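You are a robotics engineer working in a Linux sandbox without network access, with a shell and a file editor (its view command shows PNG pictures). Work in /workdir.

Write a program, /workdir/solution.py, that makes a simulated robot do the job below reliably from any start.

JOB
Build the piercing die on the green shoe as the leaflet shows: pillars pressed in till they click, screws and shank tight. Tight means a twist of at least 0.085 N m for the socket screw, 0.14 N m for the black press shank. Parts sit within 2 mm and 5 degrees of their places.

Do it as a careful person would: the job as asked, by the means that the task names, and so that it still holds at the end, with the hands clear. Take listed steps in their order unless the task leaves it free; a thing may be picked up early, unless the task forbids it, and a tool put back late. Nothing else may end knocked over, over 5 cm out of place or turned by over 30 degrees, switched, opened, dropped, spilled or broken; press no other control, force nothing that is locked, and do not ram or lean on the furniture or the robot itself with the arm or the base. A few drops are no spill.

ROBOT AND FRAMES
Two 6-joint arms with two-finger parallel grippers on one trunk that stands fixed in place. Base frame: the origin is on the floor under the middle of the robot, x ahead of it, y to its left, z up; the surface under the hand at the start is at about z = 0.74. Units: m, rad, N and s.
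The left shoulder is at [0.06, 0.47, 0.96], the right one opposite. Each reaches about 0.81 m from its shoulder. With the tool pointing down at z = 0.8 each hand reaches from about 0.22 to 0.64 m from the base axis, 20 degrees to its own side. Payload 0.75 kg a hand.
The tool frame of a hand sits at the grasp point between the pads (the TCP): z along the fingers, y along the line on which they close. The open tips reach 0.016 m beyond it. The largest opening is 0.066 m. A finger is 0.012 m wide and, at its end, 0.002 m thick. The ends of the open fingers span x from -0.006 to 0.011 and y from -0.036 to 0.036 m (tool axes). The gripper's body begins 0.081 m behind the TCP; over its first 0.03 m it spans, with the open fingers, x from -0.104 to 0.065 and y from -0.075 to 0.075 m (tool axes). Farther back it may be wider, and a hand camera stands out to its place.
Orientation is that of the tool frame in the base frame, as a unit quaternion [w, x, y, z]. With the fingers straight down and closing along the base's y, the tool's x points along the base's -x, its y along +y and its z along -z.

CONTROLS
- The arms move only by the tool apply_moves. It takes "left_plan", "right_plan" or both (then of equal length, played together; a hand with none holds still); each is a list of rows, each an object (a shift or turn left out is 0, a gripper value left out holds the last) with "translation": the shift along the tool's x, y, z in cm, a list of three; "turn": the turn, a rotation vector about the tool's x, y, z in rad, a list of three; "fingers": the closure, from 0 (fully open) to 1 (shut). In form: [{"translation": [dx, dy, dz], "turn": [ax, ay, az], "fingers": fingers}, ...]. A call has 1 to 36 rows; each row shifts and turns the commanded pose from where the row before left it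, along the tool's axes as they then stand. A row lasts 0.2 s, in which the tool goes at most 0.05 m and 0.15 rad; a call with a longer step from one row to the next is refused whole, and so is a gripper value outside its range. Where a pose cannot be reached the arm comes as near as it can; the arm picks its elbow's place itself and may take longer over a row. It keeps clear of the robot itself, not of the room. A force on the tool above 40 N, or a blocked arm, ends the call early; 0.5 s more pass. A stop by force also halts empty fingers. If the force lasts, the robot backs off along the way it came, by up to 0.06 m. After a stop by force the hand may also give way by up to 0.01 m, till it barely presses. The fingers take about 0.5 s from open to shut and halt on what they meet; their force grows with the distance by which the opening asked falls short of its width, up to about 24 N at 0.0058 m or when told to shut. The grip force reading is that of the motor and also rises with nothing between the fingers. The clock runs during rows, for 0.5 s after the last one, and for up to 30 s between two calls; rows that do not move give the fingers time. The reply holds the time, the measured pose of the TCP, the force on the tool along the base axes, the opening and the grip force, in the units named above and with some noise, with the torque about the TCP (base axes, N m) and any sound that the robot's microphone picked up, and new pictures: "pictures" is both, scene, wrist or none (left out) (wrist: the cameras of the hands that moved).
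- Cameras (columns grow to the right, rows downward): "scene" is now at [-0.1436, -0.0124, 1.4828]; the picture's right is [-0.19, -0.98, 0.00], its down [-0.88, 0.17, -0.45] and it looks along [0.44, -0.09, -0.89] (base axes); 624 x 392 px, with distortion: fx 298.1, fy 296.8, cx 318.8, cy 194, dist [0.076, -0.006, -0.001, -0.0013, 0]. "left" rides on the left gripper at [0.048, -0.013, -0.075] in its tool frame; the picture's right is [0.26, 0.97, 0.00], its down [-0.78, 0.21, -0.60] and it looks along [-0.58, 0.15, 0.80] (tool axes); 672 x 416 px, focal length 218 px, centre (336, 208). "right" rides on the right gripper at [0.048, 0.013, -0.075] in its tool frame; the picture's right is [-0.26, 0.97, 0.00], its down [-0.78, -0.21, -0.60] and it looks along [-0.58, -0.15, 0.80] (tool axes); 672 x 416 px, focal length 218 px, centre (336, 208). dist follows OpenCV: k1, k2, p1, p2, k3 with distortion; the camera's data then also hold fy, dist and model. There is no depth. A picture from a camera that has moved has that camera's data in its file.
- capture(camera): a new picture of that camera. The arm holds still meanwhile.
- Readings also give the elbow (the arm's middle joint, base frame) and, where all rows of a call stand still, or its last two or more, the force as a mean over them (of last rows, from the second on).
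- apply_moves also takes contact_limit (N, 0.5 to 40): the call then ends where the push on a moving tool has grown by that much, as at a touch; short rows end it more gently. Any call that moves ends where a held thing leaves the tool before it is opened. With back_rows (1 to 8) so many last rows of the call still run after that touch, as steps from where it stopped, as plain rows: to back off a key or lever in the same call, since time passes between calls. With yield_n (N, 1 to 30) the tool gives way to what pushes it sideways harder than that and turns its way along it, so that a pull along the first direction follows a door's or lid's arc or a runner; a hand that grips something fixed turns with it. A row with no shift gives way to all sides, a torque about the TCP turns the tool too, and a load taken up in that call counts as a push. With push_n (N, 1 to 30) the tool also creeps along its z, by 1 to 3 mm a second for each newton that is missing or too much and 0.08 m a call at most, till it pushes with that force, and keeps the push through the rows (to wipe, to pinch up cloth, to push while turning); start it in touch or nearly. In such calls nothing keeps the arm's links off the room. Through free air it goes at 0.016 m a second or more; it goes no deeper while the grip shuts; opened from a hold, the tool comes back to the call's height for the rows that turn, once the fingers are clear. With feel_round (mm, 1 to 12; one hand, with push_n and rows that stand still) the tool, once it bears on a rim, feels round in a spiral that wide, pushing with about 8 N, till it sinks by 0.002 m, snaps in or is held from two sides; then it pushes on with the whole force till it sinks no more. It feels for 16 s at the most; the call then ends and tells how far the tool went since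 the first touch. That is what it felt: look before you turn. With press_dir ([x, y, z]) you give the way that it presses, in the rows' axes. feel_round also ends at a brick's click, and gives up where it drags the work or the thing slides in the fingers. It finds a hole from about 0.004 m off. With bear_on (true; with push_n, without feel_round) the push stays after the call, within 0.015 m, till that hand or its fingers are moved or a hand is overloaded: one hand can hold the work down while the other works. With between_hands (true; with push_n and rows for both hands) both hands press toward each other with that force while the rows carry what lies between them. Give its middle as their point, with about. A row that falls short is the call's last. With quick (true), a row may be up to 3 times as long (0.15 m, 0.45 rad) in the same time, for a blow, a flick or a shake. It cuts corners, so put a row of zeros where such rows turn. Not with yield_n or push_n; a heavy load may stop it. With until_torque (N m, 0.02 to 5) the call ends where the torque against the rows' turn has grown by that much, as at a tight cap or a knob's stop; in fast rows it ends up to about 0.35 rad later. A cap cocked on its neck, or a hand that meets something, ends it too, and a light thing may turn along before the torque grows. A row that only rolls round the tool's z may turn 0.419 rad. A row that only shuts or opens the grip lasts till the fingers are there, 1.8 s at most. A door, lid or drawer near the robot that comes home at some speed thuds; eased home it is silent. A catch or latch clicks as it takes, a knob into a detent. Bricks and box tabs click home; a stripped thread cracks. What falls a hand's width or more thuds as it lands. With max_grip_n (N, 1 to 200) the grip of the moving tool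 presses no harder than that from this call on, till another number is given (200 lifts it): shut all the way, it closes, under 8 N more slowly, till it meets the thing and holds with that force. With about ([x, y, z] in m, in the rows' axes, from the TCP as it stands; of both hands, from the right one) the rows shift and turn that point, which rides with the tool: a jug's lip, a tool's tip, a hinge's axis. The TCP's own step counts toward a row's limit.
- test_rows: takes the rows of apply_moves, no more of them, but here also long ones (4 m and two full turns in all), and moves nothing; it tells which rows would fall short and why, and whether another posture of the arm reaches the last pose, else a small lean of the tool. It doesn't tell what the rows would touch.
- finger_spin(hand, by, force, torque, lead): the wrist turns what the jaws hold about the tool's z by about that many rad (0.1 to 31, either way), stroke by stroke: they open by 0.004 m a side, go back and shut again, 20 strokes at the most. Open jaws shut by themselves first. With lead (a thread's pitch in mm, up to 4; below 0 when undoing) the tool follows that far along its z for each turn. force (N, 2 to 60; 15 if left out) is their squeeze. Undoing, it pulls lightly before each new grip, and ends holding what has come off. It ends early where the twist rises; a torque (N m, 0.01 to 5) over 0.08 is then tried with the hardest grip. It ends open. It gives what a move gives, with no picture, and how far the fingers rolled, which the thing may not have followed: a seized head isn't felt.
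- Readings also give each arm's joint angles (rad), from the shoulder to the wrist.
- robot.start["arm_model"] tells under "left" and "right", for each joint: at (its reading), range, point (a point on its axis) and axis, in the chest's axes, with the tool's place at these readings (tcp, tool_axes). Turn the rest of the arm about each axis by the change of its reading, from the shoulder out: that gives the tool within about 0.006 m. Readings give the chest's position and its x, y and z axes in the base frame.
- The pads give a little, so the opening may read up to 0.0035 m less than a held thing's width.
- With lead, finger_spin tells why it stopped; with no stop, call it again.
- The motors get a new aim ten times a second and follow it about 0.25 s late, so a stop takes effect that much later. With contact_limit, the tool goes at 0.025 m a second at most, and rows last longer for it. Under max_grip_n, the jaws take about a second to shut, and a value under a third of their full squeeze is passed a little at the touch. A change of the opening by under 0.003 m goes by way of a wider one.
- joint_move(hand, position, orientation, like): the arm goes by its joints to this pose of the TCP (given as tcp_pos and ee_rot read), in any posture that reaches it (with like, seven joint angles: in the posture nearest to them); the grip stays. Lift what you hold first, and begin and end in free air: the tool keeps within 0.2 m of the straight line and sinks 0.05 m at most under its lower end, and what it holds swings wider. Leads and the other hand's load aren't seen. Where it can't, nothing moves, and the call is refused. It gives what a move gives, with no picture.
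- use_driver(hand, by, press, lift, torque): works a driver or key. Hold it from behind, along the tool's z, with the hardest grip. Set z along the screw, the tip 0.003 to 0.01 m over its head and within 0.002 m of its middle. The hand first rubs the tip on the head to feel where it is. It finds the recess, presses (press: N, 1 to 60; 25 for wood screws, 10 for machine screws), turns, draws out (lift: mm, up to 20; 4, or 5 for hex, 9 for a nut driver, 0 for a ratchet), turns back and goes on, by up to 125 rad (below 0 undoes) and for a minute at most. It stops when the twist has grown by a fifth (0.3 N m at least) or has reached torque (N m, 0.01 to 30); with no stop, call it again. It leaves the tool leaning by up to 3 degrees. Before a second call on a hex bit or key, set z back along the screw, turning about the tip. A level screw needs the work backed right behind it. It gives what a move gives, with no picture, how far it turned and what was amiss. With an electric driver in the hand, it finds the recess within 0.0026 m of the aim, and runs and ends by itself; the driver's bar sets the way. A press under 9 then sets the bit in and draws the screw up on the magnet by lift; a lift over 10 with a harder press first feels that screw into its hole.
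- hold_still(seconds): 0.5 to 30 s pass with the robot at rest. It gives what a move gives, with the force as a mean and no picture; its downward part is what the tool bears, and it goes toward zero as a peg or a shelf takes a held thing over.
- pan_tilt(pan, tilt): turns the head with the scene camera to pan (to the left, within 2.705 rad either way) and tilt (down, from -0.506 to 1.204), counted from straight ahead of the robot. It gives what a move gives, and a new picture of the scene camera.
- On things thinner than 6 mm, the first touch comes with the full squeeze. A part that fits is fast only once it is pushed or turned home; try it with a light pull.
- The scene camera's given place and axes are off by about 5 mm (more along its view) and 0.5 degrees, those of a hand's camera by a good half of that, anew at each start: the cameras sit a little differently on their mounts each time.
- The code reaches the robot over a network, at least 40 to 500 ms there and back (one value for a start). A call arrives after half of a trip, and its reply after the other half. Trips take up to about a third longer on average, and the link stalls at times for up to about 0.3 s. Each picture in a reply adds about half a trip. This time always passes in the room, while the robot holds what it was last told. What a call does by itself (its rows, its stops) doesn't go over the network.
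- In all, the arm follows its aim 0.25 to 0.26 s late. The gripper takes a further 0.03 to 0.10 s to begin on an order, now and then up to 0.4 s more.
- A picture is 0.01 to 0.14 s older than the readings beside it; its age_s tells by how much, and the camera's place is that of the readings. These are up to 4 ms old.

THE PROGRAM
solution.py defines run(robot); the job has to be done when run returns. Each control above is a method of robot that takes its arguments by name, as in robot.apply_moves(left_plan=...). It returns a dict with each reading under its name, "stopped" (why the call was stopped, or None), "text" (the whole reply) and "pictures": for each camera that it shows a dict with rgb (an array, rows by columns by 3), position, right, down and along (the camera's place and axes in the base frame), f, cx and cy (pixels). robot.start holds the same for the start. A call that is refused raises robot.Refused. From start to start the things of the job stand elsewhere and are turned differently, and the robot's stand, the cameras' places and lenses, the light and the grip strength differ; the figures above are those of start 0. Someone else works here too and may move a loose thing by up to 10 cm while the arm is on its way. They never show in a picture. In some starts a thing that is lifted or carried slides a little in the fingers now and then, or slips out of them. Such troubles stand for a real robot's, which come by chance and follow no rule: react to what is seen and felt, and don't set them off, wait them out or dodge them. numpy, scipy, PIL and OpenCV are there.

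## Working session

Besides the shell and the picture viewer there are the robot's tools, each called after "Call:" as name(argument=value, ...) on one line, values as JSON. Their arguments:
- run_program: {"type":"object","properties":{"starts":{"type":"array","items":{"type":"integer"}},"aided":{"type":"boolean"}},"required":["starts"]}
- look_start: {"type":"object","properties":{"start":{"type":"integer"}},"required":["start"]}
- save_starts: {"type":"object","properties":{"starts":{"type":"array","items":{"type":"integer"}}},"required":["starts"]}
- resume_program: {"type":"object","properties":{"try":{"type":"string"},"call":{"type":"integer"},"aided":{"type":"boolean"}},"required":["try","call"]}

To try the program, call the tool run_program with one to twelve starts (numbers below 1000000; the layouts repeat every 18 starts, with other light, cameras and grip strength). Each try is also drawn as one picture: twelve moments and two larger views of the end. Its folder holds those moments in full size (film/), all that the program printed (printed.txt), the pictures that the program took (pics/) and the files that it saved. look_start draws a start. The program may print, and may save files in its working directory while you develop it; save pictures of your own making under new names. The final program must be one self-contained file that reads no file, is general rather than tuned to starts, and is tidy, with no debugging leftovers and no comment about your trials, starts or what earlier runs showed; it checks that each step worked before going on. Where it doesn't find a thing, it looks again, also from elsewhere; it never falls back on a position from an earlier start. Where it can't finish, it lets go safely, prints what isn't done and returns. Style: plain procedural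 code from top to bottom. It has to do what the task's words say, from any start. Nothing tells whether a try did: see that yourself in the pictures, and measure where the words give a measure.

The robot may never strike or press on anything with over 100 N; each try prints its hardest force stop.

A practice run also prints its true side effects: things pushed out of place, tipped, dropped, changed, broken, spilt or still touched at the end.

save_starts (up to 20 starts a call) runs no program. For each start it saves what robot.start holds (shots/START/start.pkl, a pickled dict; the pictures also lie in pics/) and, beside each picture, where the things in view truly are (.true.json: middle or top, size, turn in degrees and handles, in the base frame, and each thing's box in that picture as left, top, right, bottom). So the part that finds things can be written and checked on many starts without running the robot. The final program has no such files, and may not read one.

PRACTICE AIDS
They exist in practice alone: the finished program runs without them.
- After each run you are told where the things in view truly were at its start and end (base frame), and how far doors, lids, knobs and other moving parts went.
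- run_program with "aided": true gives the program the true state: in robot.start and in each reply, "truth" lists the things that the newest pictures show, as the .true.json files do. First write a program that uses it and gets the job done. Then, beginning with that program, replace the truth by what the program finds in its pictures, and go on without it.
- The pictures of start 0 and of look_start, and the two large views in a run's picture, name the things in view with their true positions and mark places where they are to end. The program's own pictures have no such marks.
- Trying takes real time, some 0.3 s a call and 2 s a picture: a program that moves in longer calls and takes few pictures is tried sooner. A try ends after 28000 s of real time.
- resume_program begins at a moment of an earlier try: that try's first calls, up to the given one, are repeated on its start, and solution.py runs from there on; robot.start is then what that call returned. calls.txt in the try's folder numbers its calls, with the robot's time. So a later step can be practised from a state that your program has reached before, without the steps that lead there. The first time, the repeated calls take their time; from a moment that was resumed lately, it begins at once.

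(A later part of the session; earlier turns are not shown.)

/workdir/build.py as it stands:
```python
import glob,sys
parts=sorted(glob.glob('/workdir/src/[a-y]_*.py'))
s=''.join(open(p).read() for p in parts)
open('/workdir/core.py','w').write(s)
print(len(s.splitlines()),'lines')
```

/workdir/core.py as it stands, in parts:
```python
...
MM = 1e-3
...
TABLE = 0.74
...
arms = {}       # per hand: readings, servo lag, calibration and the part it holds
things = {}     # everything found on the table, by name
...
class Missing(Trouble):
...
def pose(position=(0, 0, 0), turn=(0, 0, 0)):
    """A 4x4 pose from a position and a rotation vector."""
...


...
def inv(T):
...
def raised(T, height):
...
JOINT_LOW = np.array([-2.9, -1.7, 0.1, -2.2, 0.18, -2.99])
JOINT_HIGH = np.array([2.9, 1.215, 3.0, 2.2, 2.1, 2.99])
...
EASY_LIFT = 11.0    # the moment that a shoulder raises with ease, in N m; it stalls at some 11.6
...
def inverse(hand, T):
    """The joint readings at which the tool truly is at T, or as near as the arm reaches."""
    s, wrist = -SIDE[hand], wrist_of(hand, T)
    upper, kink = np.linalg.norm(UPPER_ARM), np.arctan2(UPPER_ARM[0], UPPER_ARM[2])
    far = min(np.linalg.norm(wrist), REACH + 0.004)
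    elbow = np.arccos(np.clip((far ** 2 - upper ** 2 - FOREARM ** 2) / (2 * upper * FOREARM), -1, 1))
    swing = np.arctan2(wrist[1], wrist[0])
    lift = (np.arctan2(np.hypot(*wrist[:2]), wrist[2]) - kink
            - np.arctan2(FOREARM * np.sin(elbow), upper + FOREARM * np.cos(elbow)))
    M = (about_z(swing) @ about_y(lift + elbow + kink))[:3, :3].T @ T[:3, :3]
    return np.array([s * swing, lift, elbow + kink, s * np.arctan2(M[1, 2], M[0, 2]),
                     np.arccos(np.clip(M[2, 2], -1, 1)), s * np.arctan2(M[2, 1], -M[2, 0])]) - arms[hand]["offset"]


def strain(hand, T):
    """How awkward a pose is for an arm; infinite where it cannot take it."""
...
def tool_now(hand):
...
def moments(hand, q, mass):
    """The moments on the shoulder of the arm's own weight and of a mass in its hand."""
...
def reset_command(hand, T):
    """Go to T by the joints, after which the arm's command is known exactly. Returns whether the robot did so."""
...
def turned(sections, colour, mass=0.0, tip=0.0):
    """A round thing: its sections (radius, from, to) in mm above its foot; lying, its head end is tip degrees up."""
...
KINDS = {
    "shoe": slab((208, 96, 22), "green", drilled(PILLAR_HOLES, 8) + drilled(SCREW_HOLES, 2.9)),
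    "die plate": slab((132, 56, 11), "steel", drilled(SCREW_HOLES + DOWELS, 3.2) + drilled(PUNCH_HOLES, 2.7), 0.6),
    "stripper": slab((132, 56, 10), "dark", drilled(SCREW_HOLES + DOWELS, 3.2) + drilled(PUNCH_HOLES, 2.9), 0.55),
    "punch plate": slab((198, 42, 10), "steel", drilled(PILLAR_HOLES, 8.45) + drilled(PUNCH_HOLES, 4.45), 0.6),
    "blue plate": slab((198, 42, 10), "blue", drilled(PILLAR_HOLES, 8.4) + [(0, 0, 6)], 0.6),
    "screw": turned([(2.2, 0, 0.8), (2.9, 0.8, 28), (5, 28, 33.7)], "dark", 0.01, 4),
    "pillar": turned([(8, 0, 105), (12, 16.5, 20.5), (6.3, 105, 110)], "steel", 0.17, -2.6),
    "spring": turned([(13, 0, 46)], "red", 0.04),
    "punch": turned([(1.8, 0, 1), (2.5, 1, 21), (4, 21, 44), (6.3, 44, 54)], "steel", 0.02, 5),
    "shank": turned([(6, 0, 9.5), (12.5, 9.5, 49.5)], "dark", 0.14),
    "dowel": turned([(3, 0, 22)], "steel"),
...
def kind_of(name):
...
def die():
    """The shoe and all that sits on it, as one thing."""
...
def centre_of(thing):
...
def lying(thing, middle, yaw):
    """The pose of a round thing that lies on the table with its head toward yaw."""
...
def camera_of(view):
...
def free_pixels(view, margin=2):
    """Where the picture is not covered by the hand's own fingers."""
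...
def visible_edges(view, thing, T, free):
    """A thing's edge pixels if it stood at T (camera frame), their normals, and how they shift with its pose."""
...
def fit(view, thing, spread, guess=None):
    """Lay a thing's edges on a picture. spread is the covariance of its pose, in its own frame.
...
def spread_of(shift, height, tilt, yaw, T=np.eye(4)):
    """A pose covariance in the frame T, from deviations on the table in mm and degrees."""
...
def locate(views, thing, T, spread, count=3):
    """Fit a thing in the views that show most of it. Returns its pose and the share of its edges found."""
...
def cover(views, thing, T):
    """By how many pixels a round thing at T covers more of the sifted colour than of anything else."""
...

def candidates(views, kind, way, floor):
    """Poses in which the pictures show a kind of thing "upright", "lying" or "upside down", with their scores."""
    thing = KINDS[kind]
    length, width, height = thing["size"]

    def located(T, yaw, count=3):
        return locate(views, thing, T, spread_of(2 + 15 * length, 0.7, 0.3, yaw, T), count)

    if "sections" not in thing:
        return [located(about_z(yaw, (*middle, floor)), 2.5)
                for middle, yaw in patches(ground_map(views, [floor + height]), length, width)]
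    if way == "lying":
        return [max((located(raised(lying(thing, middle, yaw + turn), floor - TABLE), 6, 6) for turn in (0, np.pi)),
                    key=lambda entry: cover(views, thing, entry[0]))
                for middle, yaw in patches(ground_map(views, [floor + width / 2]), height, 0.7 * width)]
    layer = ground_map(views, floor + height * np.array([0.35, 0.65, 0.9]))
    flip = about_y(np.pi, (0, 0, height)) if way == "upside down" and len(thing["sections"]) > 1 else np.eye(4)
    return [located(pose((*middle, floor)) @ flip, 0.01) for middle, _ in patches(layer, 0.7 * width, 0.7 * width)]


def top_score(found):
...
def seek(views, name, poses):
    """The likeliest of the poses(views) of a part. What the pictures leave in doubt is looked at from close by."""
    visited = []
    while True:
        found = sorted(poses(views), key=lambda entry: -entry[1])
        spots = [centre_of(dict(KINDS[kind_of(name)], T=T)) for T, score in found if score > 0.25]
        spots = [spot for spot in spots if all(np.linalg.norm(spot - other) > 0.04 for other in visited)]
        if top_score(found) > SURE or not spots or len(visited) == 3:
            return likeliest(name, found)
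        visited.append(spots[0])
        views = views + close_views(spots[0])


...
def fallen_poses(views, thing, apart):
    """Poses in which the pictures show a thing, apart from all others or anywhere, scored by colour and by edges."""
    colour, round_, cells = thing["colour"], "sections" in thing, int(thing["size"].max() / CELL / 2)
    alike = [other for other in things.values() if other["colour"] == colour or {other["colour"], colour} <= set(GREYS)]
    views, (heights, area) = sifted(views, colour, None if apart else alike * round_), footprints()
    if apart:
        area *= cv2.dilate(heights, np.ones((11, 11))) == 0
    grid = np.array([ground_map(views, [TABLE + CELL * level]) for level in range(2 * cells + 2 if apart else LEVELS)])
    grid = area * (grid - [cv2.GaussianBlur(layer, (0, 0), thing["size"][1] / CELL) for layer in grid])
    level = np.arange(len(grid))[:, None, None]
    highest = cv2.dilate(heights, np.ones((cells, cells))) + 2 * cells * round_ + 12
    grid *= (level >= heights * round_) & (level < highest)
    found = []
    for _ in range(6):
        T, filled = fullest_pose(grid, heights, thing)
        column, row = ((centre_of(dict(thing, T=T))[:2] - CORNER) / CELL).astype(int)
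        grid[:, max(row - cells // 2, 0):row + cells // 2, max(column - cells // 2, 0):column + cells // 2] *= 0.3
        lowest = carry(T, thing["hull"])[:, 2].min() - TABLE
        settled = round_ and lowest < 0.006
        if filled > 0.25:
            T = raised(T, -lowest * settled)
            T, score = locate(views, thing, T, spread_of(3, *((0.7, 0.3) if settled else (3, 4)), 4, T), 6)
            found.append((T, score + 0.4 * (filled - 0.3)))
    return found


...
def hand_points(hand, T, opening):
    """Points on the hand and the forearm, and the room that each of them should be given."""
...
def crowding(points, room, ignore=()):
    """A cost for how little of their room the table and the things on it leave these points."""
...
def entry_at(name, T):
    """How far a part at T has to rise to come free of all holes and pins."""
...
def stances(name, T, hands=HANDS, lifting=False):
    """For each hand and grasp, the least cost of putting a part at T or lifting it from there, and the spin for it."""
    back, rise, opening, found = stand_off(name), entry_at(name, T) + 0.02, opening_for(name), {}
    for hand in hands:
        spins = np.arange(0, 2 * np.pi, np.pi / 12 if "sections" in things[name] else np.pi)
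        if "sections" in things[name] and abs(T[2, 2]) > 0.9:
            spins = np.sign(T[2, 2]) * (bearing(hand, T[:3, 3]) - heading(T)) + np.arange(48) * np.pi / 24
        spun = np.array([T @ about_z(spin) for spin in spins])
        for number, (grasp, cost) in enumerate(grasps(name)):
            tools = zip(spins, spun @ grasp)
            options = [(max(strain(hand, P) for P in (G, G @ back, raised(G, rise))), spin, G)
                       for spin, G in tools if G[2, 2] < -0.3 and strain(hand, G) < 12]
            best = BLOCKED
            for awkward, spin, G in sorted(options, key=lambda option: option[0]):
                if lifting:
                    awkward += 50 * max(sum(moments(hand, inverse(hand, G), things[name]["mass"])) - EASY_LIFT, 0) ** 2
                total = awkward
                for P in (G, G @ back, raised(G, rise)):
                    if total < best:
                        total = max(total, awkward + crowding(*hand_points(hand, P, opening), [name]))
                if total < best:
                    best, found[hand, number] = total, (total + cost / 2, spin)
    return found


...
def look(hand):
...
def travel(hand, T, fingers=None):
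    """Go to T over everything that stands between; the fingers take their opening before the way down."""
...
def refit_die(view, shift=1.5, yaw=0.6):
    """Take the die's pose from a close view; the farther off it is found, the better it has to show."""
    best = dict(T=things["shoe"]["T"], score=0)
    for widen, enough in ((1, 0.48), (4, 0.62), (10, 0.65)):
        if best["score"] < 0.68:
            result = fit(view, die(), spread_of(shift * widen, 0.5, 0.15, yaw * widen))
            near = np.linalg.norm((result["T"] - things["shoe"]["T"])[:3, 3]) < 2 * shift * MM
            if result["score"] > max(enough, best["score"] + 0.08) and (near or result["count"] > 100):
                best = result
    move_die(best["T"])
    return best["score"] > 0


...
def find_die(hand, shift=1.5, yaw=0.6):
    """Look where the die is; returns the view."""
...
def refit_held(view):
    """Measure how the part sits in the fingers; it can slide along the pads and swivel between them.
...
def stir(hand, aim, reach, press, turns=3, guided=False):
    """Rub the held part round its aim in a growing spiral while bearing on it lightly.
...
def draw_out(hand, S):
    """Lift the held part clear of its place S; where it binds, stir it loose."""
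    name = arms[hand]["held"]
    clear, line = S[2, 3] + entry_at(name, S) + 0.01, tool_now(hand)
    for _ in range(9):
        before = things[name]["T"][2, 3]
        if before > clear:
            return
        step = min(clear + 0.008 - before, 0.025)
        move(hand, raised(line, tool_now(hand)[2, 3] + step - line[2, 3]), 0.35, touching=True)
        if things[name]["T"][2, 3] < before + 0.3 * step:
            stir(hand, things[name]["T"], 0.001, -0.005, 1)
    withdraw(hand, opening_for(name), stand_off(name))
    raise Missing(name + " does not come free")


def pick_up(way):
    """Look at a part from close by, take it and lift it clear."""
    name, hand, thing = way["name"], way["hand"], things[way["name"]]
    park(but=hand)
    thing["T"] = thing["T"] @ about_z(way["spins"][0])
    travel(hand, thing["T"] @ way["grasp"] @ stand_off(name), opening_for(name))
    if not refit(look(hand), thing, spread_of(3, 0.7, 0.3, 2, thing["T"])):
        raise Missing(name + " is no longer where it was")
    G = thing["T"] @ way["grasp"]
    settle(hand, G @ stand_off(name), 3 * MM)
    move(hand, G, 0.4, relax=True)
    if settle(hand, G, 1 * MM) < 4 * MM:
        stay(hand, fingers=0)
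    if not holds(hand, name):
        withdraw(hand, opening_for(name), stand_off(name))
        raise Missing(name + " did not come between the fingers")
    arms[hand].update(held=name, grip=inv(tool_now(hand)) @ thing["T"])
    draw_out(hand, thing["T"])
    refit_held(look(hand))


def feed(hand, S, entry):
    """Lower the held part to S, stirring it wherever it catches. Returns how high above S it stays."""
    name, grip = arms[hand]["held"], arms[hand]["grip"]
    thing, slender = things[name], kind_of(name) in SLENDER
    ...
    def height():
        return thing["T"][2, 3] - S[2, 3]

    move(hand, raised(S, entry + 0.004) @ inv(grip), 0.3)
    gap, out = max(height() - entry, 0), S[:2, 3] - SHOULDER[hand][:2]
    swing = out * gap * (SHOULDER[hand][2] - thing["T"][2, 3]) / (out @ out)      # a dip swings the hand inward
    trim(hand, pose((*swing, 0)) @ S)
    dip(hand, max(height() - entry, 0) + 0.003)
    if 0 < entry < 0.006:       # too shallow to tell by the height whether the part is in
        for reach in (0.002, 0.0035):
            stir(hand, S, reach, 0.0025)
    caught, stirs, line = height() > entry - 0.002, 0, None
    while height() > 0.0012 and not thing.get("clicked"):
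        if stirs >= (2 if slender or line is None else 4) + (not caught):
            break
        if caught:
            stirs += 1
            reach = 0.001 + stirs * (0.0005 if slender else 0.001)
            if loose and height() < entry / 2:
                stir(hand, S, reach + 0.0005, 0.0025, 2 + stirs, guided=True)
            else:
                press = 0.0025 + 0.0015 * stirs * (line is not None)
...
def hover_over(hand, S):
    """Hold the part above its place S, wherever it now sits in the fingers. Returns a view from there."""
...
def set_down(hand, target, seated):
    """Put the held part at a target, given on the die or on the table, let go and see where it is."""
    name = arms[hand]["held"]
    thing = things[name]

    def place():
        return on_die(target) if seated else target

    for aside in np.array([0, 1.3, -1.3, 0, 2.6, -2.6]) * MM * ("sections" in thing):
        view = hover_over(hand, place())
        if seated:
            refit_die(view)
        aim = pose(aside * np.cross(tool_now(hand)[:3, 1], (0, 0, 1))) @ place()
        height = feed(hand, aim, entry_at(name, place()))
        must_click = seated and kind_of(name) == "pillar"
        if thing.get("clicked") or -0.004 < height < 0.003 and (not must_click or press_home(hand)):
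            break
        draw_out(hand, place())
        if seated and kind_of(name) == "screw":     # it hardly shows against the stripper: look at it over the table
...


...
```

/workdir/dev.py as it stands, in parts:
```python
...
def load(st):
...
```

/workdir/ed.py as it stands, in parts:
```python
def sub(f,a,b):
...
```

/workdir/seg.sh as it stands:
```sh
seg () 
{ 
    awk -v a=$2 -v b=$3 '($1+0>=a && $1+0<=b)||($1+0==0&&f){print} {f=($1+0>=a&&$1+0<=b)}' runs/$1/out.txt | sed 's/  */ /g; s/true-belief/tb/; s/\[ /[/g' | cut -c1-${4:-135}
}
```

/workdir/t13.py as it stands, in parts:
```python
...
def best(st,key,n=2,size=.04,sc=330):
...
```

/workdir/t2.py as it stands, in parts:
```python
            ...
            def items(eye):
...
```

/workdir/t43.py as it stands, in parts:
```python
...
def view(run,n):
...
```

```bash
cd /workdir; cat ed.py; cat t52.py; cat > e12.py <<'E'
from ed import *
sub(Cc,'(12.5, 9.5, 49.5)','(12.1, 9.5, 49.5)')
sub(B,'''    return np.array([s * swing, lift, elbow + kink, s * np.arctan2(M[1, 2], M[0, 2]),
                     np.arccos(np.clip(M[2, 2], -1, 1)), s * np.arctan2(M[2, 1], -M[2, 0])]) - arms[hand]["offset"]
''','''    q = np.array([s * swing, lift, elbow + kink, s * np.arctan2(M[1, 2], M[0, 2]),
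                  np.arccos(np.clip(M[2, 2], -1, 1)), s * np.arctan2(M[2, 1], -M[2, 0])])
    return np.clip(q - arms[hand]["offset"], JOINT_LOW - 0.05, JOINT_HIGH + 0.05)
''')
sub(G,'spread_of(shift * widen, 0.5, 0.15, yaw * widen)','spread_of(shift * widen, 1.5, 0.25, yaw * widen)')
sub(H,'''        for reach in (0.002, 0.0035):
            stir(hand, S, reach, 0.0025)
''','''        for reach in (0.002, 0.0035, 0.003, 0.002):
            stir(hand, S, reach, 0.0025)
''')
sub(H,'''    for aside in np.array([0, 1.3, -1.3, 0, 2.6, -2.6]) * MM * ("sections" in thing):''','''    for aside in np.array([0, 1, -1, 0, 2, -2]) * (1.3 if "sections" in thing else 2) * MM:''')
sub(H,'''            refit_held(look(hand))
    else:
''','''            refit_held(look(hand))
        elif seated and "sections" not in thing:    # a plate hides the die: look past it
            travel(hand, pose((0.07, 0, 0.02)) @ tool_now(hand))
            find_die(hand, 2.5, 1)
    else:
''')
sub(E,'''def candidates(views, kind, way, floor):''','''def locate_lying(views, thing, middle, yaw):
    """Locate a round thing that lies on the table, with its head at the end where it covers more of its colour."""
    guesses = [lying(thing, middle, yaw + turn) for turn in (0, np.pi)]
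    return max((locate(views, thing, T, spread_of(3, 0.7, 0.3, 6, T), 6) for T in guesses),
               key=lambda entry: cover(views, thing, entry[0]))


def candidates(views, kind, way, floor):''')
sub(E,'''    def located(T, yaw, count=3):
        return locate(views, thing, T, spread_of(2 + 15 * length, 0.7, 0.3, yaw, T), count)
''','''    def located(T, yaw):
        return locate(views, thing, T, spread_of(2 + 15 * length, 0.7, 0.3, yaw, T))
''')
sub(E,'''        return [max((located(raised(lying(thing, middle, yaw + turn), floor - TABLE), 6, 6) for turn in (0, np.pi)),
                    key=lambda entry: cover(views, thing, entry[0]))
''','''        return [locate_lying(views, thing, middle, yaw)
''')
sub(E,'''        if filled > 0.25:
            T = raised(T, -lowest * settled)
            T, score = locate(views, thing, T, spread_of(3, *((0.7, 0.3) if settled else (3, 4)), 4, T), 6)
            found.append((T, score + 0.4 * (filled - 0.3)))
''','''        if filled < 0.25:
            continue
        if settled and abs(T[2, 2]) < 0.3:
            T, score = locate_lying(views, thing, centre_of(dict(thing, T=T))[:2], np.arctan2(T[1, 2], T[0, 2]))
        else:
            T = raised(T, -lowest * settled)
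            T, score = locate(views, thing, T, spread_of(3, *((0.7, 0.3) if settled else (3, 4)), 4, T), 6)
        found.append((T, score + 0.4 * (filled - 0.3)))
''')
sub(E,'''        spots = [centre_of(dict(KINDS[kind_of(name)], T=T)) for T, score in found if score > 0.25]
''','''        least = max(0.25, top_score(found) - 0.2)
        spots = [centre_of(dict(KINDS[kind_of(name)], T=T)) for T, score in found if score > least]
''')
E
python e12.py && python build.py && python t66.py; sed -n 1,22p runs/043_start157/out.txt | cut -c1-120
```

```text
def sub(f,a,b):
    s=open(f).read(); assert s.count(a)==1,(f,a,s.count(a)); open(f,'w').write(s.replace(a,b))
def between(f,a,b,new):
    s=open(f).read(); i=s.index(a); j=s.index(b,i) if b else len(s); open(f,'w').write(s[:i]+new+s[j:])
A,B,Cc,D,E,F,G,H,I=['/workdir/src/'+x+'.py' for x in('a_head','b_arm','c_parts','d_see','e_map','f_plan','g_hands','h_carry','i_job')]
"""offline mapping on the first survey of a logged run"""
import glob,sys
from dev import *
def survey_views(run,first=0):
    ns=sorted(int(p.split('/')[-1][:-4]) for p in glob.glob(f'runs/{run}/views/*.pkl'))[24*first:24*first+24]; V=[]
    for n in ns:
        v,a,t=pickle.load(open(f'runs/{run}/views/{n}.pkl','rb')); v['rgb']=cv2.imdecode(v['rgb'],1); V.append(v)
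    return V
def fresh():
    things.clear(); add_thing("base", pose((-0.006, 0, TABLE)))
    for h in HANDS: arms[h]=dict(offset=np.zeros(6),held=None,mount=CAMERA[h].copy())
def verbose():
    oc=C.candidates
    def cand(views,kind,way,floor):
        r=oc(views,kind,way,floor)
        if 'sections' in KINDS[kind]: print('  ',kind,way,[(np.round(T[:2,3]*1e3).tolist(),round(float(s),2)) for T,s in r])
        return r
    C.candidates=cand
if __name__=='__main__':
    verbose(); C.close_views=lambda p:(print('close',np.round(p*1e3)),[])[1]
    for run in sys.argv[1:]:
        V=survey_views(run); fresh(); print(run)
        try:
            for st in (map_shoe, map_table, map_plates, map_rack, map_block, map_small_parts): st(V)
        except Trouble as e: print(e)
        r=table_top['rim'][:,0]; print('   rim',r.min(0),r.max(0),'leaflet',things['leaflet']['T'][:2,3],'margins',{n:round(cv2.pointPolygonTest(table_top['rim'],tuple(map(float,things[n]['T'][:2,3])),True),3) for n in things if kind_of(n) in('screw','shank','spring')})
2050 lines
[0.6 0.  0.7] 0.7873780533422869
45 84 0.65
33 82 0.84
39 79 0.83
8 59 0.81
22 55 0.79
9 51 0.8
   2    4  survey 0
  30  114   = likeliest blue plate [np.float64(0.91)]
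  30  114   = likeliest punch plate [np.float64(0.77)]
  30  114   = likeliest stripper [np.float64(0.82), np.float64(0.81)]
  30  114   = likeliest die plate [np.float64(0.81)]
  30  114   = likeliest spring 1 [np.float64(0.76), np.float64(0.76)]
  30  114   = likeliest spring 2 [np.float64(0.76)]
  30  114  close_views [0.6 0.  0.8]
  45  181   = close_views [551.  30. 764.] 3 views
not seen: shank
  45  181  survey 1
  76  302  close_views [0.6 0.  0.8]
  91  356   = close_views [550.  30. 764.] 3 views
not seen: shank
  91  356  survey 2
 124  486  close_views [0.6 0.  0.8]
 139  541   = close_views [552.  30. 764.] 3 views
not seen: shank
 139  541  survey 3
 170  664  close_views [0.6 0.  0.8]
 185  720   = close_views [551.  29. 764.] 3 views
not seen: shank
```

```bash
cd /workdir; cat > t68.py <<'E'
import glob,re,sys,os
from t43 import view
from dev import *
np.set_printoptions(precision=2)
for kind in sys.argv[1:]:
  S=KINDS[kind]['sections']*1e3; DR=(0.3,0,-.2,-.4); R={}
  for f in sorted(glob.glob('runs/043_start*/out.txt')):
    run=f.split('/')[1]; L=open(f).read().split('\n'); todo=[]
    for i,l in enumerate(L):
        m=re.search(r'^\s*(\d+)\s+\d+\s+(fit|held) (%s \d) s?([\d.]+) '%kind,l)
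        if m and float(m.group(4))>.5: todo.append((int(m.group(1)),m.group(3),m.group(2)+(' die' if 'fit die' in L[i-1]+L[i+1] else '')))
    for n,name,k in todo[::1+(kind=='punch')*2]:
        v=view(run,n); T=things.pop(name)['T']; o=[]
        if k=='fit die': C.refit_die(v)
        for dr in DR:
            r=fit(v,dict(turned(S+[dr,0,0],'dark'),T=T),spread_of(2,.7 if k=='fit' else 2,.3,.1)); o.append((r['score'],(r['T']-T)[2,3]*1e3))
        R.setdefault(k,[]).append(o)
  for k,r in R.items(): r=np.array(r); print(kind,k,len(r),r[...,0].mean(0),np.percentile(r[...,0],10,axis=0),r[...,1].mean(0),r[...,1].std(0))
E
(python t68.py screw spring > v/o1.txt & python t68.py punch pillar > v/o2.txt; wait); cat v/o1.txt v/o2.txt
```

```text
screw fit 29 [0.75 0.89 0.92 0.84] [0.62 0.83 0.86 0.77] [-0.06 -0.08 -0.04  0.02] [0.07 0.08 0.12 0.11]
screw held 35 [0.74 0.84 0.86 0.78] [0.64 0.74 0.77 0.67] [-0.16 -0.29 -0.1   0.07] [0.39 0.4  0.33 0.36]
screw fit die 26 [0.67 0.77 0.8  0.76] [0.59 0.58 0.67 0.66] [-0.14 -0.14 -0.02  0.12] [0.53 0.52 0.63 0.63]
screw held die 21 [0.71 0.79 0.79 0.75] [0.59 0.66 0.65 0.6 ] [-0.39 -0.29 -0.16  0.06] [0.51 0.34 0.37 0.33]
spring fit 42 [0.72 0.88 0.91 0.88] [0.61 0.79 0.88 0.82] [-0.35 -0.46 -0.01  0.29] [0.2  0.23 0.34 0.31]
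spring held 48 [0.88 0.91 0.92 0.92] [0.79 0.86 0.87 0.88] [-1.42 -0.21  0.57  1.35] [0.81 0.73 0.66 0.68]
spring held die 20 [0.84 0.88 0.9  0.9 ] [0.72 0.8  0.82 0.81] [-1.27 -0.2   0.53  1.22] [0.69 0.3  0.49 0.8 ]
spring fit die 25 [0.84 0.88 0.88 0.87] [0.7  0.8  0.8  0.77] [-1.34 -0.44  0.21  0.78] [1.42 1.12 0.95 0.99]
punch fit 20 [0.72 0.81 0.79 0.73] [0.61 0.76 0.74 0.64] [-0.08 -0.04  0.01  0.01] [0.07 0.05 0.06 0.06]
punch held die 11 [0.68 0.81 0.83 0.78] [0.64 0.61 0.64 0.66] [-0.99 -0.32  0.42  0.94] [0.43 0.39 0.44 0.65]
punch held 12 [0.67 0.69 0.7  0.67] [0.55 0.58 0.6  0.57] [-0.72  0.01  0.17  0.24] [0.53 0.65 0.72 0.29]
punch fit die 18 [0.81 0.84 0.81 0.75] [0.74 0.79 0.77 0.69] [-0.45 -0.23  0.04  0.15] [0.72 0.64 0.67 0.66]
pillar fit 21 [0.72 0.78 0.78 0.74] [0.66 0.74 0.73 0.65] [-0.17  0.01  0.16  0.26] [0.07 0.09 0.14 0.09]
pillar held 22 [0.68 0.71 0.71 0.66] [0.64 0.67 0.68 0.63] [-0.05  0.35  0.5   0.59] [1.32 1.17 1.21 1.17]
pillar held die 23 [0.69 0.74 0.73 0.69] [0.63 0.67 0.67 0.6 ] [-0.8  -0.36 -0.15 -0.01] [1.   1.07 1.01 0.96]
pillar fit die 22 [0.72 0.79 0.78 0.76] [0.65 0.72 0.7  0.64] [-0.88 -0.11  0.51  1.14] [0.68 0.79 0.79 0.71]
```

```bash
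cd /workdir; cat > e13.py <<'E'
from ed import *
sub(Cc,'[(2.2, 0, 0.8), (2.9, 0.8, 28), (5, 28, 33.7)]','[(2.1, 0, 0.8), (2.75, 0.8, 28), (4.85, 28, 33.7)]')
sub(Cc,'[(13, 0, 46)]','[(12.9, 0, 46)]')
E
python e13.py; python build.py; . seg.sh; grep -hE "^ *[0-9]+ +[0-9]+ +#.*(force|block)" runs/043_start1{60,46,54}/out.txt | sed 's/  */ /g' | cut -c1-130; seg 043_start160 119 195 125 | grep -E "held|fit die|= feed|#|^[a-z]|set_down|pick_up" | sed 's/tz[-0-9.]* //; s/z\[.*//' | cut -c1-110
```

```text
2050 lines
 144 383 # apply_moves stopped in row 4 (left hand): the force on the tool passed its limit at 40 N (the readings are from after t
 146 386 # apply_moves stopped in row 4 (left hand): the force on the tool passed its limit at 40 N (the readings are from after t
 148 388 # apply_moves stopped in row 5 (left hand): the force on the tool passed its limit at 40 N (the readings are from after t
 150 391 # apply_moves stopped in row 5 (left hand): the force on the tool passed its limit at 40 N (the readings are from after t
 152 394 # apply_moves stopped in row 5 (left hand): the force on the tool passed its limit at 40 N (the readings are from after t
 154 396 # apply_moves stopped in row 5 (left hand): the force on the tool passed its limit at 40 N (the readings are from after t
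 700 1584 # apply_moves stopped in row 7 (right hand): the force on the tool passed its limit at 40 N (the readings are from after
 701 1586 # apply_moves stopped in row 9 (right hand): the force on the tool passed its limit at 40 N (the readings are from after
 703 1592 # apply_moves stopped in row 6 (right hand): the force on the tool passed its limit at 40 N (the readings are from after
 704 1594 # apply_moves stopped in row 7 (right hand): the force on the tool passed its limit at 40 N (the readings are from after
 281 896 # apply_moves stopped in row 6 (right hand): the force on the tool passed its limit at 40 N (the readings are from after 
 119 328 fit die s0.87 n354 [-1.8 -0.6 -1.4] tb [1.7 1.8 11. ] z
 119 328 fit die s0.91 n315 [0.2 -0.4 0.3] tb [1.5 2.2 11. ] z
 119 328 pick_up die plate left c0.7 lean 0
 124 341 fit die plate s0.96 n261 [0.2 -0.4 0.1 -0.1 -0.3 -0.1] tb [-0.1 0.6 -0.6] 
 128 348 held die plate 0.88 [-0.4 0.3 -0.5 -0.2 -0.2 -0.1] tb [-0.1 0.8 0.2] 
 128 348 set_down left [0. 0. 22.] True
 131 356 held die plate 0.85 [-0.2 0.4 -5.7 0.1 1.2 0.4] tb [1.8 0.5 -2.7] 
 131 356 fit die s0.95 n43 [0. -1.5 -0.5] tb [1.5 3.7 11. ] z
 139 374 = feed 24.3
 144 383 # apply_moves stopped in row 4 (left hand): the force on the tool passed its limit at 40 N (the readi
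 146 386 # apply_moves stopped in row 4 (left hand): the force on the tool passed its limit at 40 N (the readi
 148 388 # apply_moves stopped in row 5 (left hand): the force on the tool passed its limit at 40 N (the readi
the way of the left arm is blocked
 149 389 set_down left [382.8 250.8 760. ] False
 150 391 # apply_moves stopped in row 5 (left hand): the force on the tool passed its limit at 40 N (the readi
 152 394 # apply_moves stopped in row 5 (left hand): the force on the tool passed its limit at 40 N (the readi
 154 396 # apply_moves stopped in row 5 (left hand): the force on the tool passed its limit at 40 N (the readi
the way of the left arm is blocked
 155 397 set_down left [382.8 250.8 760. ] False
 158 404 held die plate 0.92 [0. -0.2 -0.8 -0.3 -0.4 -0.4] tb [0.5 1. 0.7] 
 162 409 = feed 0.1
 166 415 fit die plate s0.95 n252 [-0.2 0.7 -0. -0.2 -0.7 0. ] tb [0.4 0.5 -0.5] 
 166 415 pick_up die plate left c1.1 lean 5
 169 424 fit die plate s0.97 n252 [0.3 -0.4 -0.2 -0. -0.3 0.1] tb [0.1 0.8 -0.3] 
 174 432 held die plate 0.90 [0.2 -0.1 -0.1 -0. -0.3 -0.2] tb [-0.9 0.2 0.1] 
 174 432 set_down left [0. 0. 22.] True
 178 444 held die plate 0.89 [0.1 0. -2.3 0.2 0.5 0.2] tb [1.2 0.1 -2. ] 
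 178 444 fit die s0.94 n41 [-0.1 -0.4 0. ] tb [1.5 4.1 11. ] z
 191 471 = feed 1.1
 195 477 fit die s0.85 n235 [0.2 1.2 0.2] tb [1.3 2.9 11. ] z
 195 477 fit die plate s0.96 n243 [-0. 1.8 1.8 -0.3 -0.5 -0.1] tb [2.3 1. -2.3] 
 195 477 pick_up stripper left c0.6 lean 5
```

```bash
cd /workdir; . seg.sh; seg 043_start160 131 143 125 | sed 's/tz[-0-9.]* //; s/z\[.*//' | cut -c1-100; python t61.py 043_start160 143 146 left q | cut -c1-150; seg 043_start146 690 708 100 ; seg 043_start154 266 290 100 | sed 's/tz[-0-9.]* //; s/z\[.*//' 
```

```text
 131 356 held die plate 0.85 [-0.2 0.4 -5.7 0.1 1.2 0.4] tb [1.8 0.5 -2.7] 
 131 356 fit die s0.95 n43 [0. -1.5 -0.5] tb [1.5 3.7 11. ] z
 131 356 feed left [351.5 -5.7 762. ] 21.5
 134 360 = trim [1.2 0.9 46.4] tilt 0.4 F[10. -13. 8.] o55.7
 135 361 = dip 5.9 [1.3 0.8 46.4] tilt 0.4 F[-6. 10. 6.] o55.7
 136 366 = stir 2.0 2.5 [1.1 0.5 46.5] tilt 0.3 F[6. -9. 4.] o55.7
 137 367 = dip 4.0 [1.2 0.5 46.5] tilt 0.3 F[0. -0. 5.] o55.7
 138 373 = stir 3.0 2.5 [0.2 -0. 46.3] tilt 0.2 F[-9. 14. -0.] o55.7
 139 374 = dip 4.0 [0.2 0.1 46.3] tilt 0.2 F[2. -4. 7.] o55.7
 139 374 = feed 24.3
 139 374 draw_out left [351.5 -5.7 762. ]
 140 376 = move [-2.4 -1. 49.8] tilt 1.0 F[7. -10. -18.] o55.7
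 141 378 = stir 1.0 -5.0 [0.5 1.9 51.5] tilt 0.5 F[16. -25. -15.] o55.7
 142 379 = move [-0.5 -1.5 52.4] tilt 0.7 F[7. -10. -17.] o55.7
 143 382 = stir 1.0 -5.0 [3.3 -0.4 54.4] tilt 0.3 F[16. -26. -12.] o55.7
143 381.5 apply_moves 8 [] tip [351.4 -11.2 801.8] z [   0.1   -2.2 -100. ] F [ 16. -26. -12.] o55.7 g33 q [1.01, 0.88, 0.97, 0.05, 1.27, -0.58] 
144 383.2 apply_moves 4 [] tip [348.7  -6.1 807.2] z [  -2.     0.3 -100. ] F [ 1. -3. -2.] o55.7 g33 q [1.01, 0.88, 0.95, 0.05, 1.32, -0.57] stopped 
145 384.1 joint_move 0 [] tip [347.2  -4.1 809.8] z [ -2.8   1.6 -99.9] F [ -3.   5. -12.] o55.7 g34 q [1.01, 0.88, 0.94, 0.05, 1.34, -0.57] 
146 385.7 apply_moves 4 [] tip [348.3  -2.8 813.5] z [ -2.7   2.4 -99.9] F [-4.  8. -5.] o55.7 g33 q [1.0, 0.88, 0.93, 0.04, 1.36, -0.57] stopped in r
 697 1574 slide_die [0.2 0. 0. ] 10.0
 700 1584 # apply_moves stopped in row 7 (right hand): the force on the tool passed its limit at 40 
 701 1586 # apply_moves stopped in row 9 (right hand): the force on the tool passed its limit at 40 
 703 1592 # apply_moves stopped in row 6 (right hand): the force on the tool passed its limit at 40 
 704 1594 # apply_moves stopped in row 7 (right hand): the force on the tool passed its limit at 40 
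 268 862 = likeliest stripper [np.float64(0.88), np.float64(0.35)]
 268 862 found stripper [349. -4. 784.] tilt 5 tb [-0.7 2.9 0.3] 
 268 862 pick_up stripper right c0.2 lean 5
 271 874 fit stripper s0.84 n257 [0.1 -0. -0.6 0.1 -0. -0.2] tb [-0.8 2.9 0.9] 
 272 876 = settle 2.5
 276 884 draw_out right [348.8 -3.5 778.1]
 277 886 = move [3.3 -4.3 42. ] tilt 3.8 F[12. 20. -28.] o55.8
 278 889 = stir 1.0 -5.0 [3. -3.5 43.8] tilt 4.0 F[5. 8. -18.] o55.8
 279 891 = move [3.9 -4.4 46.5] tilt 3.4 F[9. 18. -28.] o55.8
 280 894 = stir 1.0 -5.0 [3.7 -3.5 46.9] tilt 3.6 F[9. 15. -16.] o55.8
 281 896 # apply_moves stopped in row 6 (right hand): the force on the tool passed its limit at 40 N
 281 896 = move [4.1 -3.8 47.1] tilt 3.5 F[0. 1. -3.] o55.8
 282 899 = stir 1.0 -5.0 [4. -4. 47.3] tilt 3.6 F[5. 10. -12.] o55.8
 283 901 = move [4.9 -4.7 50. ] tilt 3.5 F[15. 23. -18.] o55.8
 284 904 = stir 1.0 -5.0 [5.2 -5. 50.5] tilt 3.7 F[8. 12. -10.] o55.8
 285 906 = move [5.3 -4.6 52.2] tilt 3.7 F[7. 10. -16.] o55.8
 286 908 = stir 1.0 -5.0 [5. -3.6 52.7] tilt 3.9 F[2. 4. -10.] o55.8
 287 910 = move [5.4 -3.9 54.3] tilt 3.6 F[5. 6. -14.] o55.8
 288 913 = stir 1.0 -5.0 [5.1 -3. 54.8] tilt 3.7 F[5. 4. -11.] o55.7
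 289 914 = move [5.1 -3.1 55.2] tilt 3.7 F[2. -2. -14.] o55.7
 290 917 = stir 1.0 -5.0 [4.8 -2.6 56.1] tilt 3.6 F[2. 2. -10.] o55.7
```

```bash
cd /workdir; python build.py; grep -n "12.1, 9.5\|2.75, 0.8\|def locate_lying" core.py; ls runs | tail -2; python - <<'E'
import pickle
from dev import *
from t43 import view
v=view('043_start160',131); q=arms['left']['q']; print(q,moments('left',q,.6),sum(moments('left',q,.6)))
E
```

```text
2050 lines
315:    "screw": turned([(2.1, 0, 0.8), (2.75, 0.8, 28), (4.85, 28, 33.7)], "dark", 0.01, 4),
319:    "shank": turned([(6, 0, 9.5), (12.1, 9.5, 49.5)], "dark", 0.14),
801:def locate_lying(views, thing, middle, yaw):
043_start160
043_start161
[ 1.   0.9  1.   0.   1.3 -0.5] (np.float64(8.386669405812054), np.float64(3.2831953960574776)) 11.669864801869531
```

```bash
cd /workdir; cat > t69.py <<'E'
import glob,re,sys,os
from dev import *
R={}
for f in sorted(glob.glob('runs/0[34]*_start*/out.txt')):
    run=f.split('/')[1]
    if run<'036': continue
    L=open(f).read().split('\n')
    for i,l in enumerate(L):
        m=re.search(r'pick_up (die plate|stripper|punch plate|blue plate) (\w+) c([\d.]+) lean (-?\d+)$',l)
        if not m: continue
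        j=next((k for k in range(i,min(i+40,len(L))) if re.search(r' feed (left|right)',L[k])),None)
        slip=any('slipped' in x or 'turned too far' in x for x in L[i:(j or i+20)])
        if j is None or slip: R.setdefault((m.group(1) in('die plate','stripper'),int(m.group(4))),[]).append((np.nan,np.nan,np.nan,1)); continue
        e=next((k for k in range(j,len(L)) if '= feed' in L[k]),None); n=L[j].split()[0]
        if e is None or not os.path.exists(f'runs/{run}/views/{n}.pkl'): continue
        v,a,t=pickle.load(open(f'runs/{run}/views/{n}.pkl','rb')); arms.update(a)
        R.setdefault((m.group(1) in('die plate','stripper'),int(m.group(4))),[]).append((sum(moments(v['hand'],v['q'],.6)),abs(float(L[e].split()[-1]))<3,sum('= stir' in x for x in L[j:e]),0))
for k,r in sorted(R.items()): r=np.array(r,float); print('short' if k[0] else 'long',k[1],len(r),'moment %.2f max %.2f ok %.2f stirs %.1f slips %d'%(np.nanmean(r[:,0]),np.nanmax(r[:,0]),np.nanmean(r[:,1]),np.nanmean(r[:,2]),r[:,3].sum()))
E
python t69.py 2>/dev/null; . seg.sh; grep -n "STATE step 1 " runs/043_start154/out.txt; seg 043_start154 150 240 100 | sed 's/tz[-0-9.]* //; s/z\[.*//' | sed -n '/step 1 stripper/,$p' | head -50
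```

```text
long -15 2 moment 11.32 max 11.36 ok 1.00 stirs 1.0 slips 0
long -5 8 moment 10.94 max 11.13 ok 1.00 stirs 0.9 slips 0
long 0 16 moment 10.79 max 11.52 ok 1.00 stirs 1.2 slips 0
long 5 22 moment 11.24 max 11.32 ok 1.00 stirs 0.6 slips 3
long 10 5 moment 11.56 max 11.76 ok 1.00 stirs 2.0 slips 0
long 15 4 moment 11.45 max 11.51 ok 1.00 stirs 0.5 slips 0
long 20 6 moment 11.55 max 11.93 ok 1.00 stirs 1.0 slips 0
short -15 4 moment 11.81 max 12.08 ok 1.00 stirs 1.0 slips 0
short -10 3 moment 11.81 max 11.88 ok 1.00 stirs 1.7 slips 0
short -5 1 moment 11.11 max 11.11 ok 1.00 stirs 1.0 slips 0
short 0 39 moment 11.30 max 11.73 ok 0.94 stirs 1.4 slips 4
short 5 12 moment 11.61 max 12.08 ok 0.67 stirs 1.8 slips 0
short 10 14 moment 11.63 max 11.85 ok 0.92 stirs 1.0 slips 1
short 15 2 moment 12.19 max 12.19 ok 1.00 stirs 0.5 slips 0
114: 199  630  == STATE step 1 stripper
 199 630 == STATE step 1 stripper
 199 630 bring stripper [0. 0. 33.] 0.0 None
 199 630 pick_up stripper left c0.5 lean 5
 202 638 fit stripper s0.91 n259 [0.3 0.3 0.4 0. 0.1 -0.1] tb [-1.5 2.8 -0.4] 
 204 643 draw_out left [513.5 233.2 760.4]
 205 645 = move [-241.4 155.8 39.2] tilt 0.3 F[1. 0. -12.] o55.6
 206 646 held stripper 0.85 [-0.2 0. 0.1 0. -0.1 0.1] tb [-1.2 2.7 -0.1] 
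 206 646 set_down left [0. 0. 33.] True
 209 654 held stripper 0.88 [-0. 0.2 0. -0.1 -0.1 -0. ] tb [-0.6 2.5 -0.4] 
 209 654 fit die s0.95 n38 [-2.7 0.3 1.1] tb [2.2 2.4 11. ] z
 209 654 feed left [348.8 -3.4 773. ] 10.5
 211 657 = trim [0.7 0.7 45.5] tilt 0.6 F[3. -4. 0.] o55.6
 212 659 = dip 5.0 [0.1 0.8 43.4] tilt 0.6 F[-3. 5. 1.] o55.6
 213 664 = stir 2.0 2.5 [0.3 1.1 41.3] tilt 0.8 F[0. 1. -0.] o55.6
 214 666 = dip 4.0 [0.8 1.2 40.3] tilt 1.0 F[-0. 2. 2.] o55.6
 215 672 = stir 3.0 2.5 [1.3 1.5 39.4] tilt 0.9 F[4. -7. 8.] o55.6
 216 674 = dip 4.0 [1.3 1.5 39.3] tilt 1.0 F[-3. 8. 9.] o55.6
 216 674 = feed 6.3
 216 674 draw_out left [348.8 -3.4 773. ]
 217 676 = move [0.1 -0.2 42.5] tilt 0.4 F[10. -16. -26.] o55.6
 218 678 = stir 1.0 -5.0 [0.2 -0.3 42.6] tilt 0.2 F[11. -17. -16.] o55.6
 219 680 = move [0.2 -0. 44.9] tilt 0.4 F[16. -27. -23.] o55.6
 220 684 = stir 1.0 -5.0 [-0.1 -0.3 39.8] tilt 0.4 F[-8. 14. 4.] o55.6
 221 686 = move [-0.2 -0.4 39.8] tilt 0.4 F[-1. 1. -4.] o55.6
 222 688 = stir 1.0 -5.0 [0.1 -0.3 39.7] tilt 0.3 F[-6. 13. 11.] o55.6
 223 690 = move [-0.1 -0.4 39.7] tilt 0.4 F[8. -12. -3.] o55.6
 224 693 = stir 1.0 -5.0 [0.1 -0. 39.6] tilt 0.4 F[-1. 5. 11.] o55.6
 225 695 = move [-0.1 -0.2 39.6] tilt 0.4 F[-1. 1. -6.] o55.6
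 226 698 = stir 1.0 -5.0 [0.4 -0.1 39.4] tilt 0.3 F[1. -0. 15.] o55.6
 227 700 = move [0.1 -0.2 39.4] tilt 0.4 F[2. -5. -3.] o55.6
 228 703 = stir 1.0 -5.0 [0.5 -0.2 39.1] tilt 0.3 F[-7. 11. 14.] o55.6
 229 705 = move [0.2 -0.6 39.3] tilt 0.4 F[-4. 8. -7.] o55.6
 230 708 = stir 1.0 -5.0 [0.6 -0.4 39.1] tilt 0.2 F[-3. 6. 14.] o55.6
 231 710 = move [0.2 -0.5 39.2] tilt 0.3 F[10. -14. -2.] o55.6
 232 712 = stir 1.0 -5.0 [0.7 -0.3 38.9] tilt 0.3 F[-6. 15. 14.] o55.6
 233 714 = move [0.4 -0.5 39. ] tilt 0.3 F[3. -6. -6.] o55.6
 234 717 = stir 1.0 -5.0 [0.8 -0.1 38.9] tilt 0.2 F[-12. 20. 12.] o55.6
stripper does not come free
 237 723 look_for stripper 0
 237 723 survey 0
```

```bash
cd /workdir; python - <<'E'
import glob,re,numpy as np
R={}
for f in glob.glob('runs/04[013]_start*/out.txt'):
    L=open(f).read().split('\n')
    for i,l in enumerate(L):
        m=re.search(r'fit die s[\d.]+ n(\d+)',l)
        if m:
            h=re.search(r'held ([a-z]+(?: plate)?)',L[i-1]); R.setdefault(h.group(1) if h else 'other',[]).append(int(m.group(1)))
for k,r in R.items(): print(k,len(r),np.percentile(r,[0,2,10,50,90]))
E
```

```text
other 465 [146.   196.28 230.   354.   830.  ]
die plate 23 [37.   37.44 38.2  42.   48.4 ]
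stripper 37 [37.  37.  37.6 42.  45.4]
screw 53 [195.   226.16 261.4  352.   449.  ]
pillar 42 [202.   204.46 228.1  279.5  363.2 ]
spring 37 [124.   161.44 200.   308.   376.  ]
punch plate 18 [34.   34.34 35.   37.5  64.3 ]
punch 80 [174.   250.06 282.6  364.5  549.4 ]
blue plate 18 [34.  34.  34.  38.  67.6]
shank 23 [206.   217.88 237.   364.   462.2 ]
thing 1 [351. 351. 351. 351. 351.]
```

```bash
cd /workdir; cat > t70.py <<'E'
import glob,re,sys,os
from t43 import view
from dev import *
R={}
for f in sorted(glob.glob('runs/043_start*/out.txt')):
    run=f.split('/')[1]; L=open(f).read().split('\n'); done=set()
    for i,l in enumerate(L):
        m=re.search(r'^\s*(\d+).*held (die plate|stripper|punch plate|blue plate) ',l)
        if m and 'fit die' in L[i+1] and m.group(2) not in done:
            done.add(m.group(2)); v=view(run,int(m.group(1))); h=v['hand']; T0=tool_now(h)
            for s in ((-.07,0,0),(-.05,0,0),(-.06,0,.03),(-.07,0,.05),(.07,0,0),(.07,0,.03)):
                T=pose(s)@T0; w=dict(v,q=inverse(h,T)); px,nm,sh=visible_edges(w,die(),inv(camera_of(w))@things['shoe']['T'],free_pixels(w))
                A=np.einsum('ni,nij->nj',nm,sh); sd=np.sqrt(np.diag(np.linalg.inv(.1*A.T@A+np.linalg.inv(spread_of(1.5,1.5,.25,.6)))))
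                R.setdefault((m.group(2),s),[]).append((len(px),sd[0]*1e3,sd[1]*1e3,min(strain(h,T),99),crowding(*hand_points(h,T,v['opening']),[m.group(2)]),sum(moments(h,w['q'],.6))))
np.set_printoptions(precision=1)
for k,r in R.items(): r=np.array(r); print(k,'n min',r[:,0].min(),'max',r[:,1:].max(0))
E
python t70.py
```

```text
('die plate', (-0.07, 0, 0)) n min 171.0 max [ 0.5  0.3  0.7  0.  11.1]
('die plate', (-0.05, 0, 0)) n min 87.0 max [ 1.2  0.3  0.7  0.  11.2]
('die plate', (-0.06, 0, 0.03)) n min 91.0 max [ 0.9  0.3  0.7  0.  11.1]
('die plate', (-0.07, 0, 0.05)) n min 148.0 max [ 0.7  0.3  0.7  0.  11. ]
('die plate', (0.07, 0, 0)) n min 151.0 max [ 1.2  0.2 99.   0.  12.5]
('die plate', (0.07, 0, 0.03)) n min 135.0 max [ 1.2  0.3 99.   0.  12.4]
('stripper', (-0.07, 0, 0)) n min 314.0 max [ 0.2  0.3  0.   0.  11.3]
('stripper', (-0.05, 0, 0)) n min 305.0 max [ 0.3  0.2  0.   0.  11.5]
('stripper', (-0.06, 0, 0.03)) n min 265.0 max [ 0.3  0.3  0.   0.  11.3]
('stripper', (-0.07, 0, 0.05)) n min 250.0 max [ 0.3  0.3  0.   0.  11.2]
('stripper', (0.07, 0, 0)) n min 183.0 max [ 1.2  0.2 99.   0.  12.5]
('stripper', (0.07, 0, 0.03)) n min 175.0 max [ 1.2  0.2 99.   0.  12.4]
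('punch plate', (-0.07, 0, 0)) n min 308.0 max [ 0.3  0.3  0.7  0.  11.2]
('punch plate', (-0.05, 0, 0)) n min 337.0 max [ 0.4  0.2  0.7  0.  11.4]
('punch plate', (-0.06, 0, 0.03)) n min 349.0 max [ 0.6  0.3  0.7  0.  11.2]
('punch plate', (-0.07, 0, 0.05)) n min 288.0 max [ 0.7  0.4  0.7  0.  11.1]
('punch plate', (0.07, 0, 0)) n min 263.0 max [ 0.7  0.3 99.   0.  12.5]
('punch plate', (0.07, 0, 0.03)) n min 235.0 max [ 0.8  0.3 99.   0.  12.4]
('blue plate', (-0.07, 0, 0)) n min 466.0 max [ 0.4  0.3  0.   0.  11.1]
('blue plate', (-0.05, 0, 0)) n min 461.0 max [ 0.4  0.2  0.   0.  11.3]
('blue plate', (-0.06, 0, 0.03)) n min 409.0 max [ 0.5  0.3  0.   0.  11.2]
('blue plate', (-0.07, 0, 0.05)) n min 374.0 max [ 0.5  0.3  0.   0.  11.1]
('blue plate', (0.07, 0, 0)) n min 317.0 max [ 0.8  0.3 99.   0.  12.5]
('blue plate', (0.07, 0, 0.03)) n min 245.0 max [ 1.   0.3 99.   0.  12.4]
```

```bash
cd /workdir; cat > e14.py <<'E'
from ed import *
sub(G,'''            near = np.linalg.norm((result["T"] - things["shoe"]["T"])[:3, 3]) < 2 * shift * MM
            if result["score"] > max(enough, best["score"] + 0.08) and (near or result["count"] > 100):
''','''            if result["score"] > max(enough, best["score"] + 0.08) and result["count"] > 100:
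''')
sub(H,'''        elif seated and "sections" not in thing:    # a plate hides the die: look past it
            travel(hand, pose((0.07, 0, 0.02)) @ tool_now(hand))
            find_die(hand, 2.5, 1)
''','')
sub(H,'''        view = hover_over(hand, place())
        if seated:
''','''        if seated and "sections" not in thing:      # a plate hides the die from above: look past it first
            travel(hand, pose((-0.07, 0, entry_at(name, place()) + 0.032)) @ place() @ inv(arms[hand]["grip"]))
            find_die(hand)
        view = hover_over(hand, place())
        if seated:
''')
sub(H,'''        if things[name]["T"][2, 3] < before + 0.3 * step:
''','''        if things[name]["T"][2, 3] < before + 0.3 * step:
            reset_command(hand, tool_now(hand))
''')
sub(H,'''(2 if slender or line is None else 4)''','''(2 if slender or height() > entry - 0.003 else 4)''')
sub(F,'''                if lifting:
                    awkward += 50 * max(sum(moments(hand, inverse(hand, G), things[name]["mass"])) - EASY_LIFT, 0) ** 2
                total = awkward
''','''                overload = max(sum(moments(hand, inverse(hand, G), things[name]["mass"])) - EASY_LIFT, 0)
                total = awkward = awkward + (50 if lifting else 5) * overload ** 2
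''')
E
python e14.py; python build.py; awk 'length>120' core.py; cp stub.py solution.py; cat stub.py; python lost.py '043_start153/lost_774' '035_start97/lost_890' '041_start127/lost_343' '034_start81/lost_295' 2>&1 | cut -c1-200
```

```text
2049 lines
import sys; sys.path.insert(0,'/workdir')
import harness
def run(robot): harness.go(robot)
043_start153/lost_774 shank [([513, -277, 753], 90, 175.0)] err [ 3.  2. -0.] tilt 90 yaw 88 [[0.9, 0.81, 0.79, 0.78, 0.47]] 4s
035_start97/lost_890 shank [([571, -43, 753], 90, -115.0)] err [ 5.  3. -1.] tilt 90 yaw -25 [[0.84, 0.78, 0.75, 0.74, 0.73, 0.73]] 5s
Traceback (most recent call last):
  File "/workdir/lost.py", line 31, in <module>
    try: C.look_for(name,places,0); c=centre_of(things[name]); o='err %s tilt %.0f yaw %.0f'%(np.round(min([(c-x['centre'])*1e3 for x in tr],key=np.linalg.norm,default=c*1e3)),np.arccos(things[name]['
         ~~~~~~~~~~^^^^^^^^^^^^^^^
  File "/workdir/core.py", line 1687, in look_for
    thing["T"] = seek(views, name, poses)
                 ~~~~^^^^^^^^^^^^^^^^^^^^
  File "/workdir/core.py", line 859, in seek
    views = views + close_views(spots[0])
                    ~~~~~~~~~~~^^^^^^^^^^
  File "/workdir/core.py", line 1334, in close_views
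    travel(hand, T, OPEN)
    ~~~~~~^^^^^^^^^^^^^^^
  File "/workdir/core.py", line 1297, in travel
    if not follow({hand: path})["cut"]:
           ~~~~~~^^^^^^^^^^^^^^
  File "/workdir/core.py", line 224, in follow
    reply = link["robot"].apply_moves(**rows, **options)
            ~~~~^^^^^^^^^
KeyError: 'robot'
```

```bash
cd /workdir; cp core.py v/core_044.py
```

```text
(no output)
```

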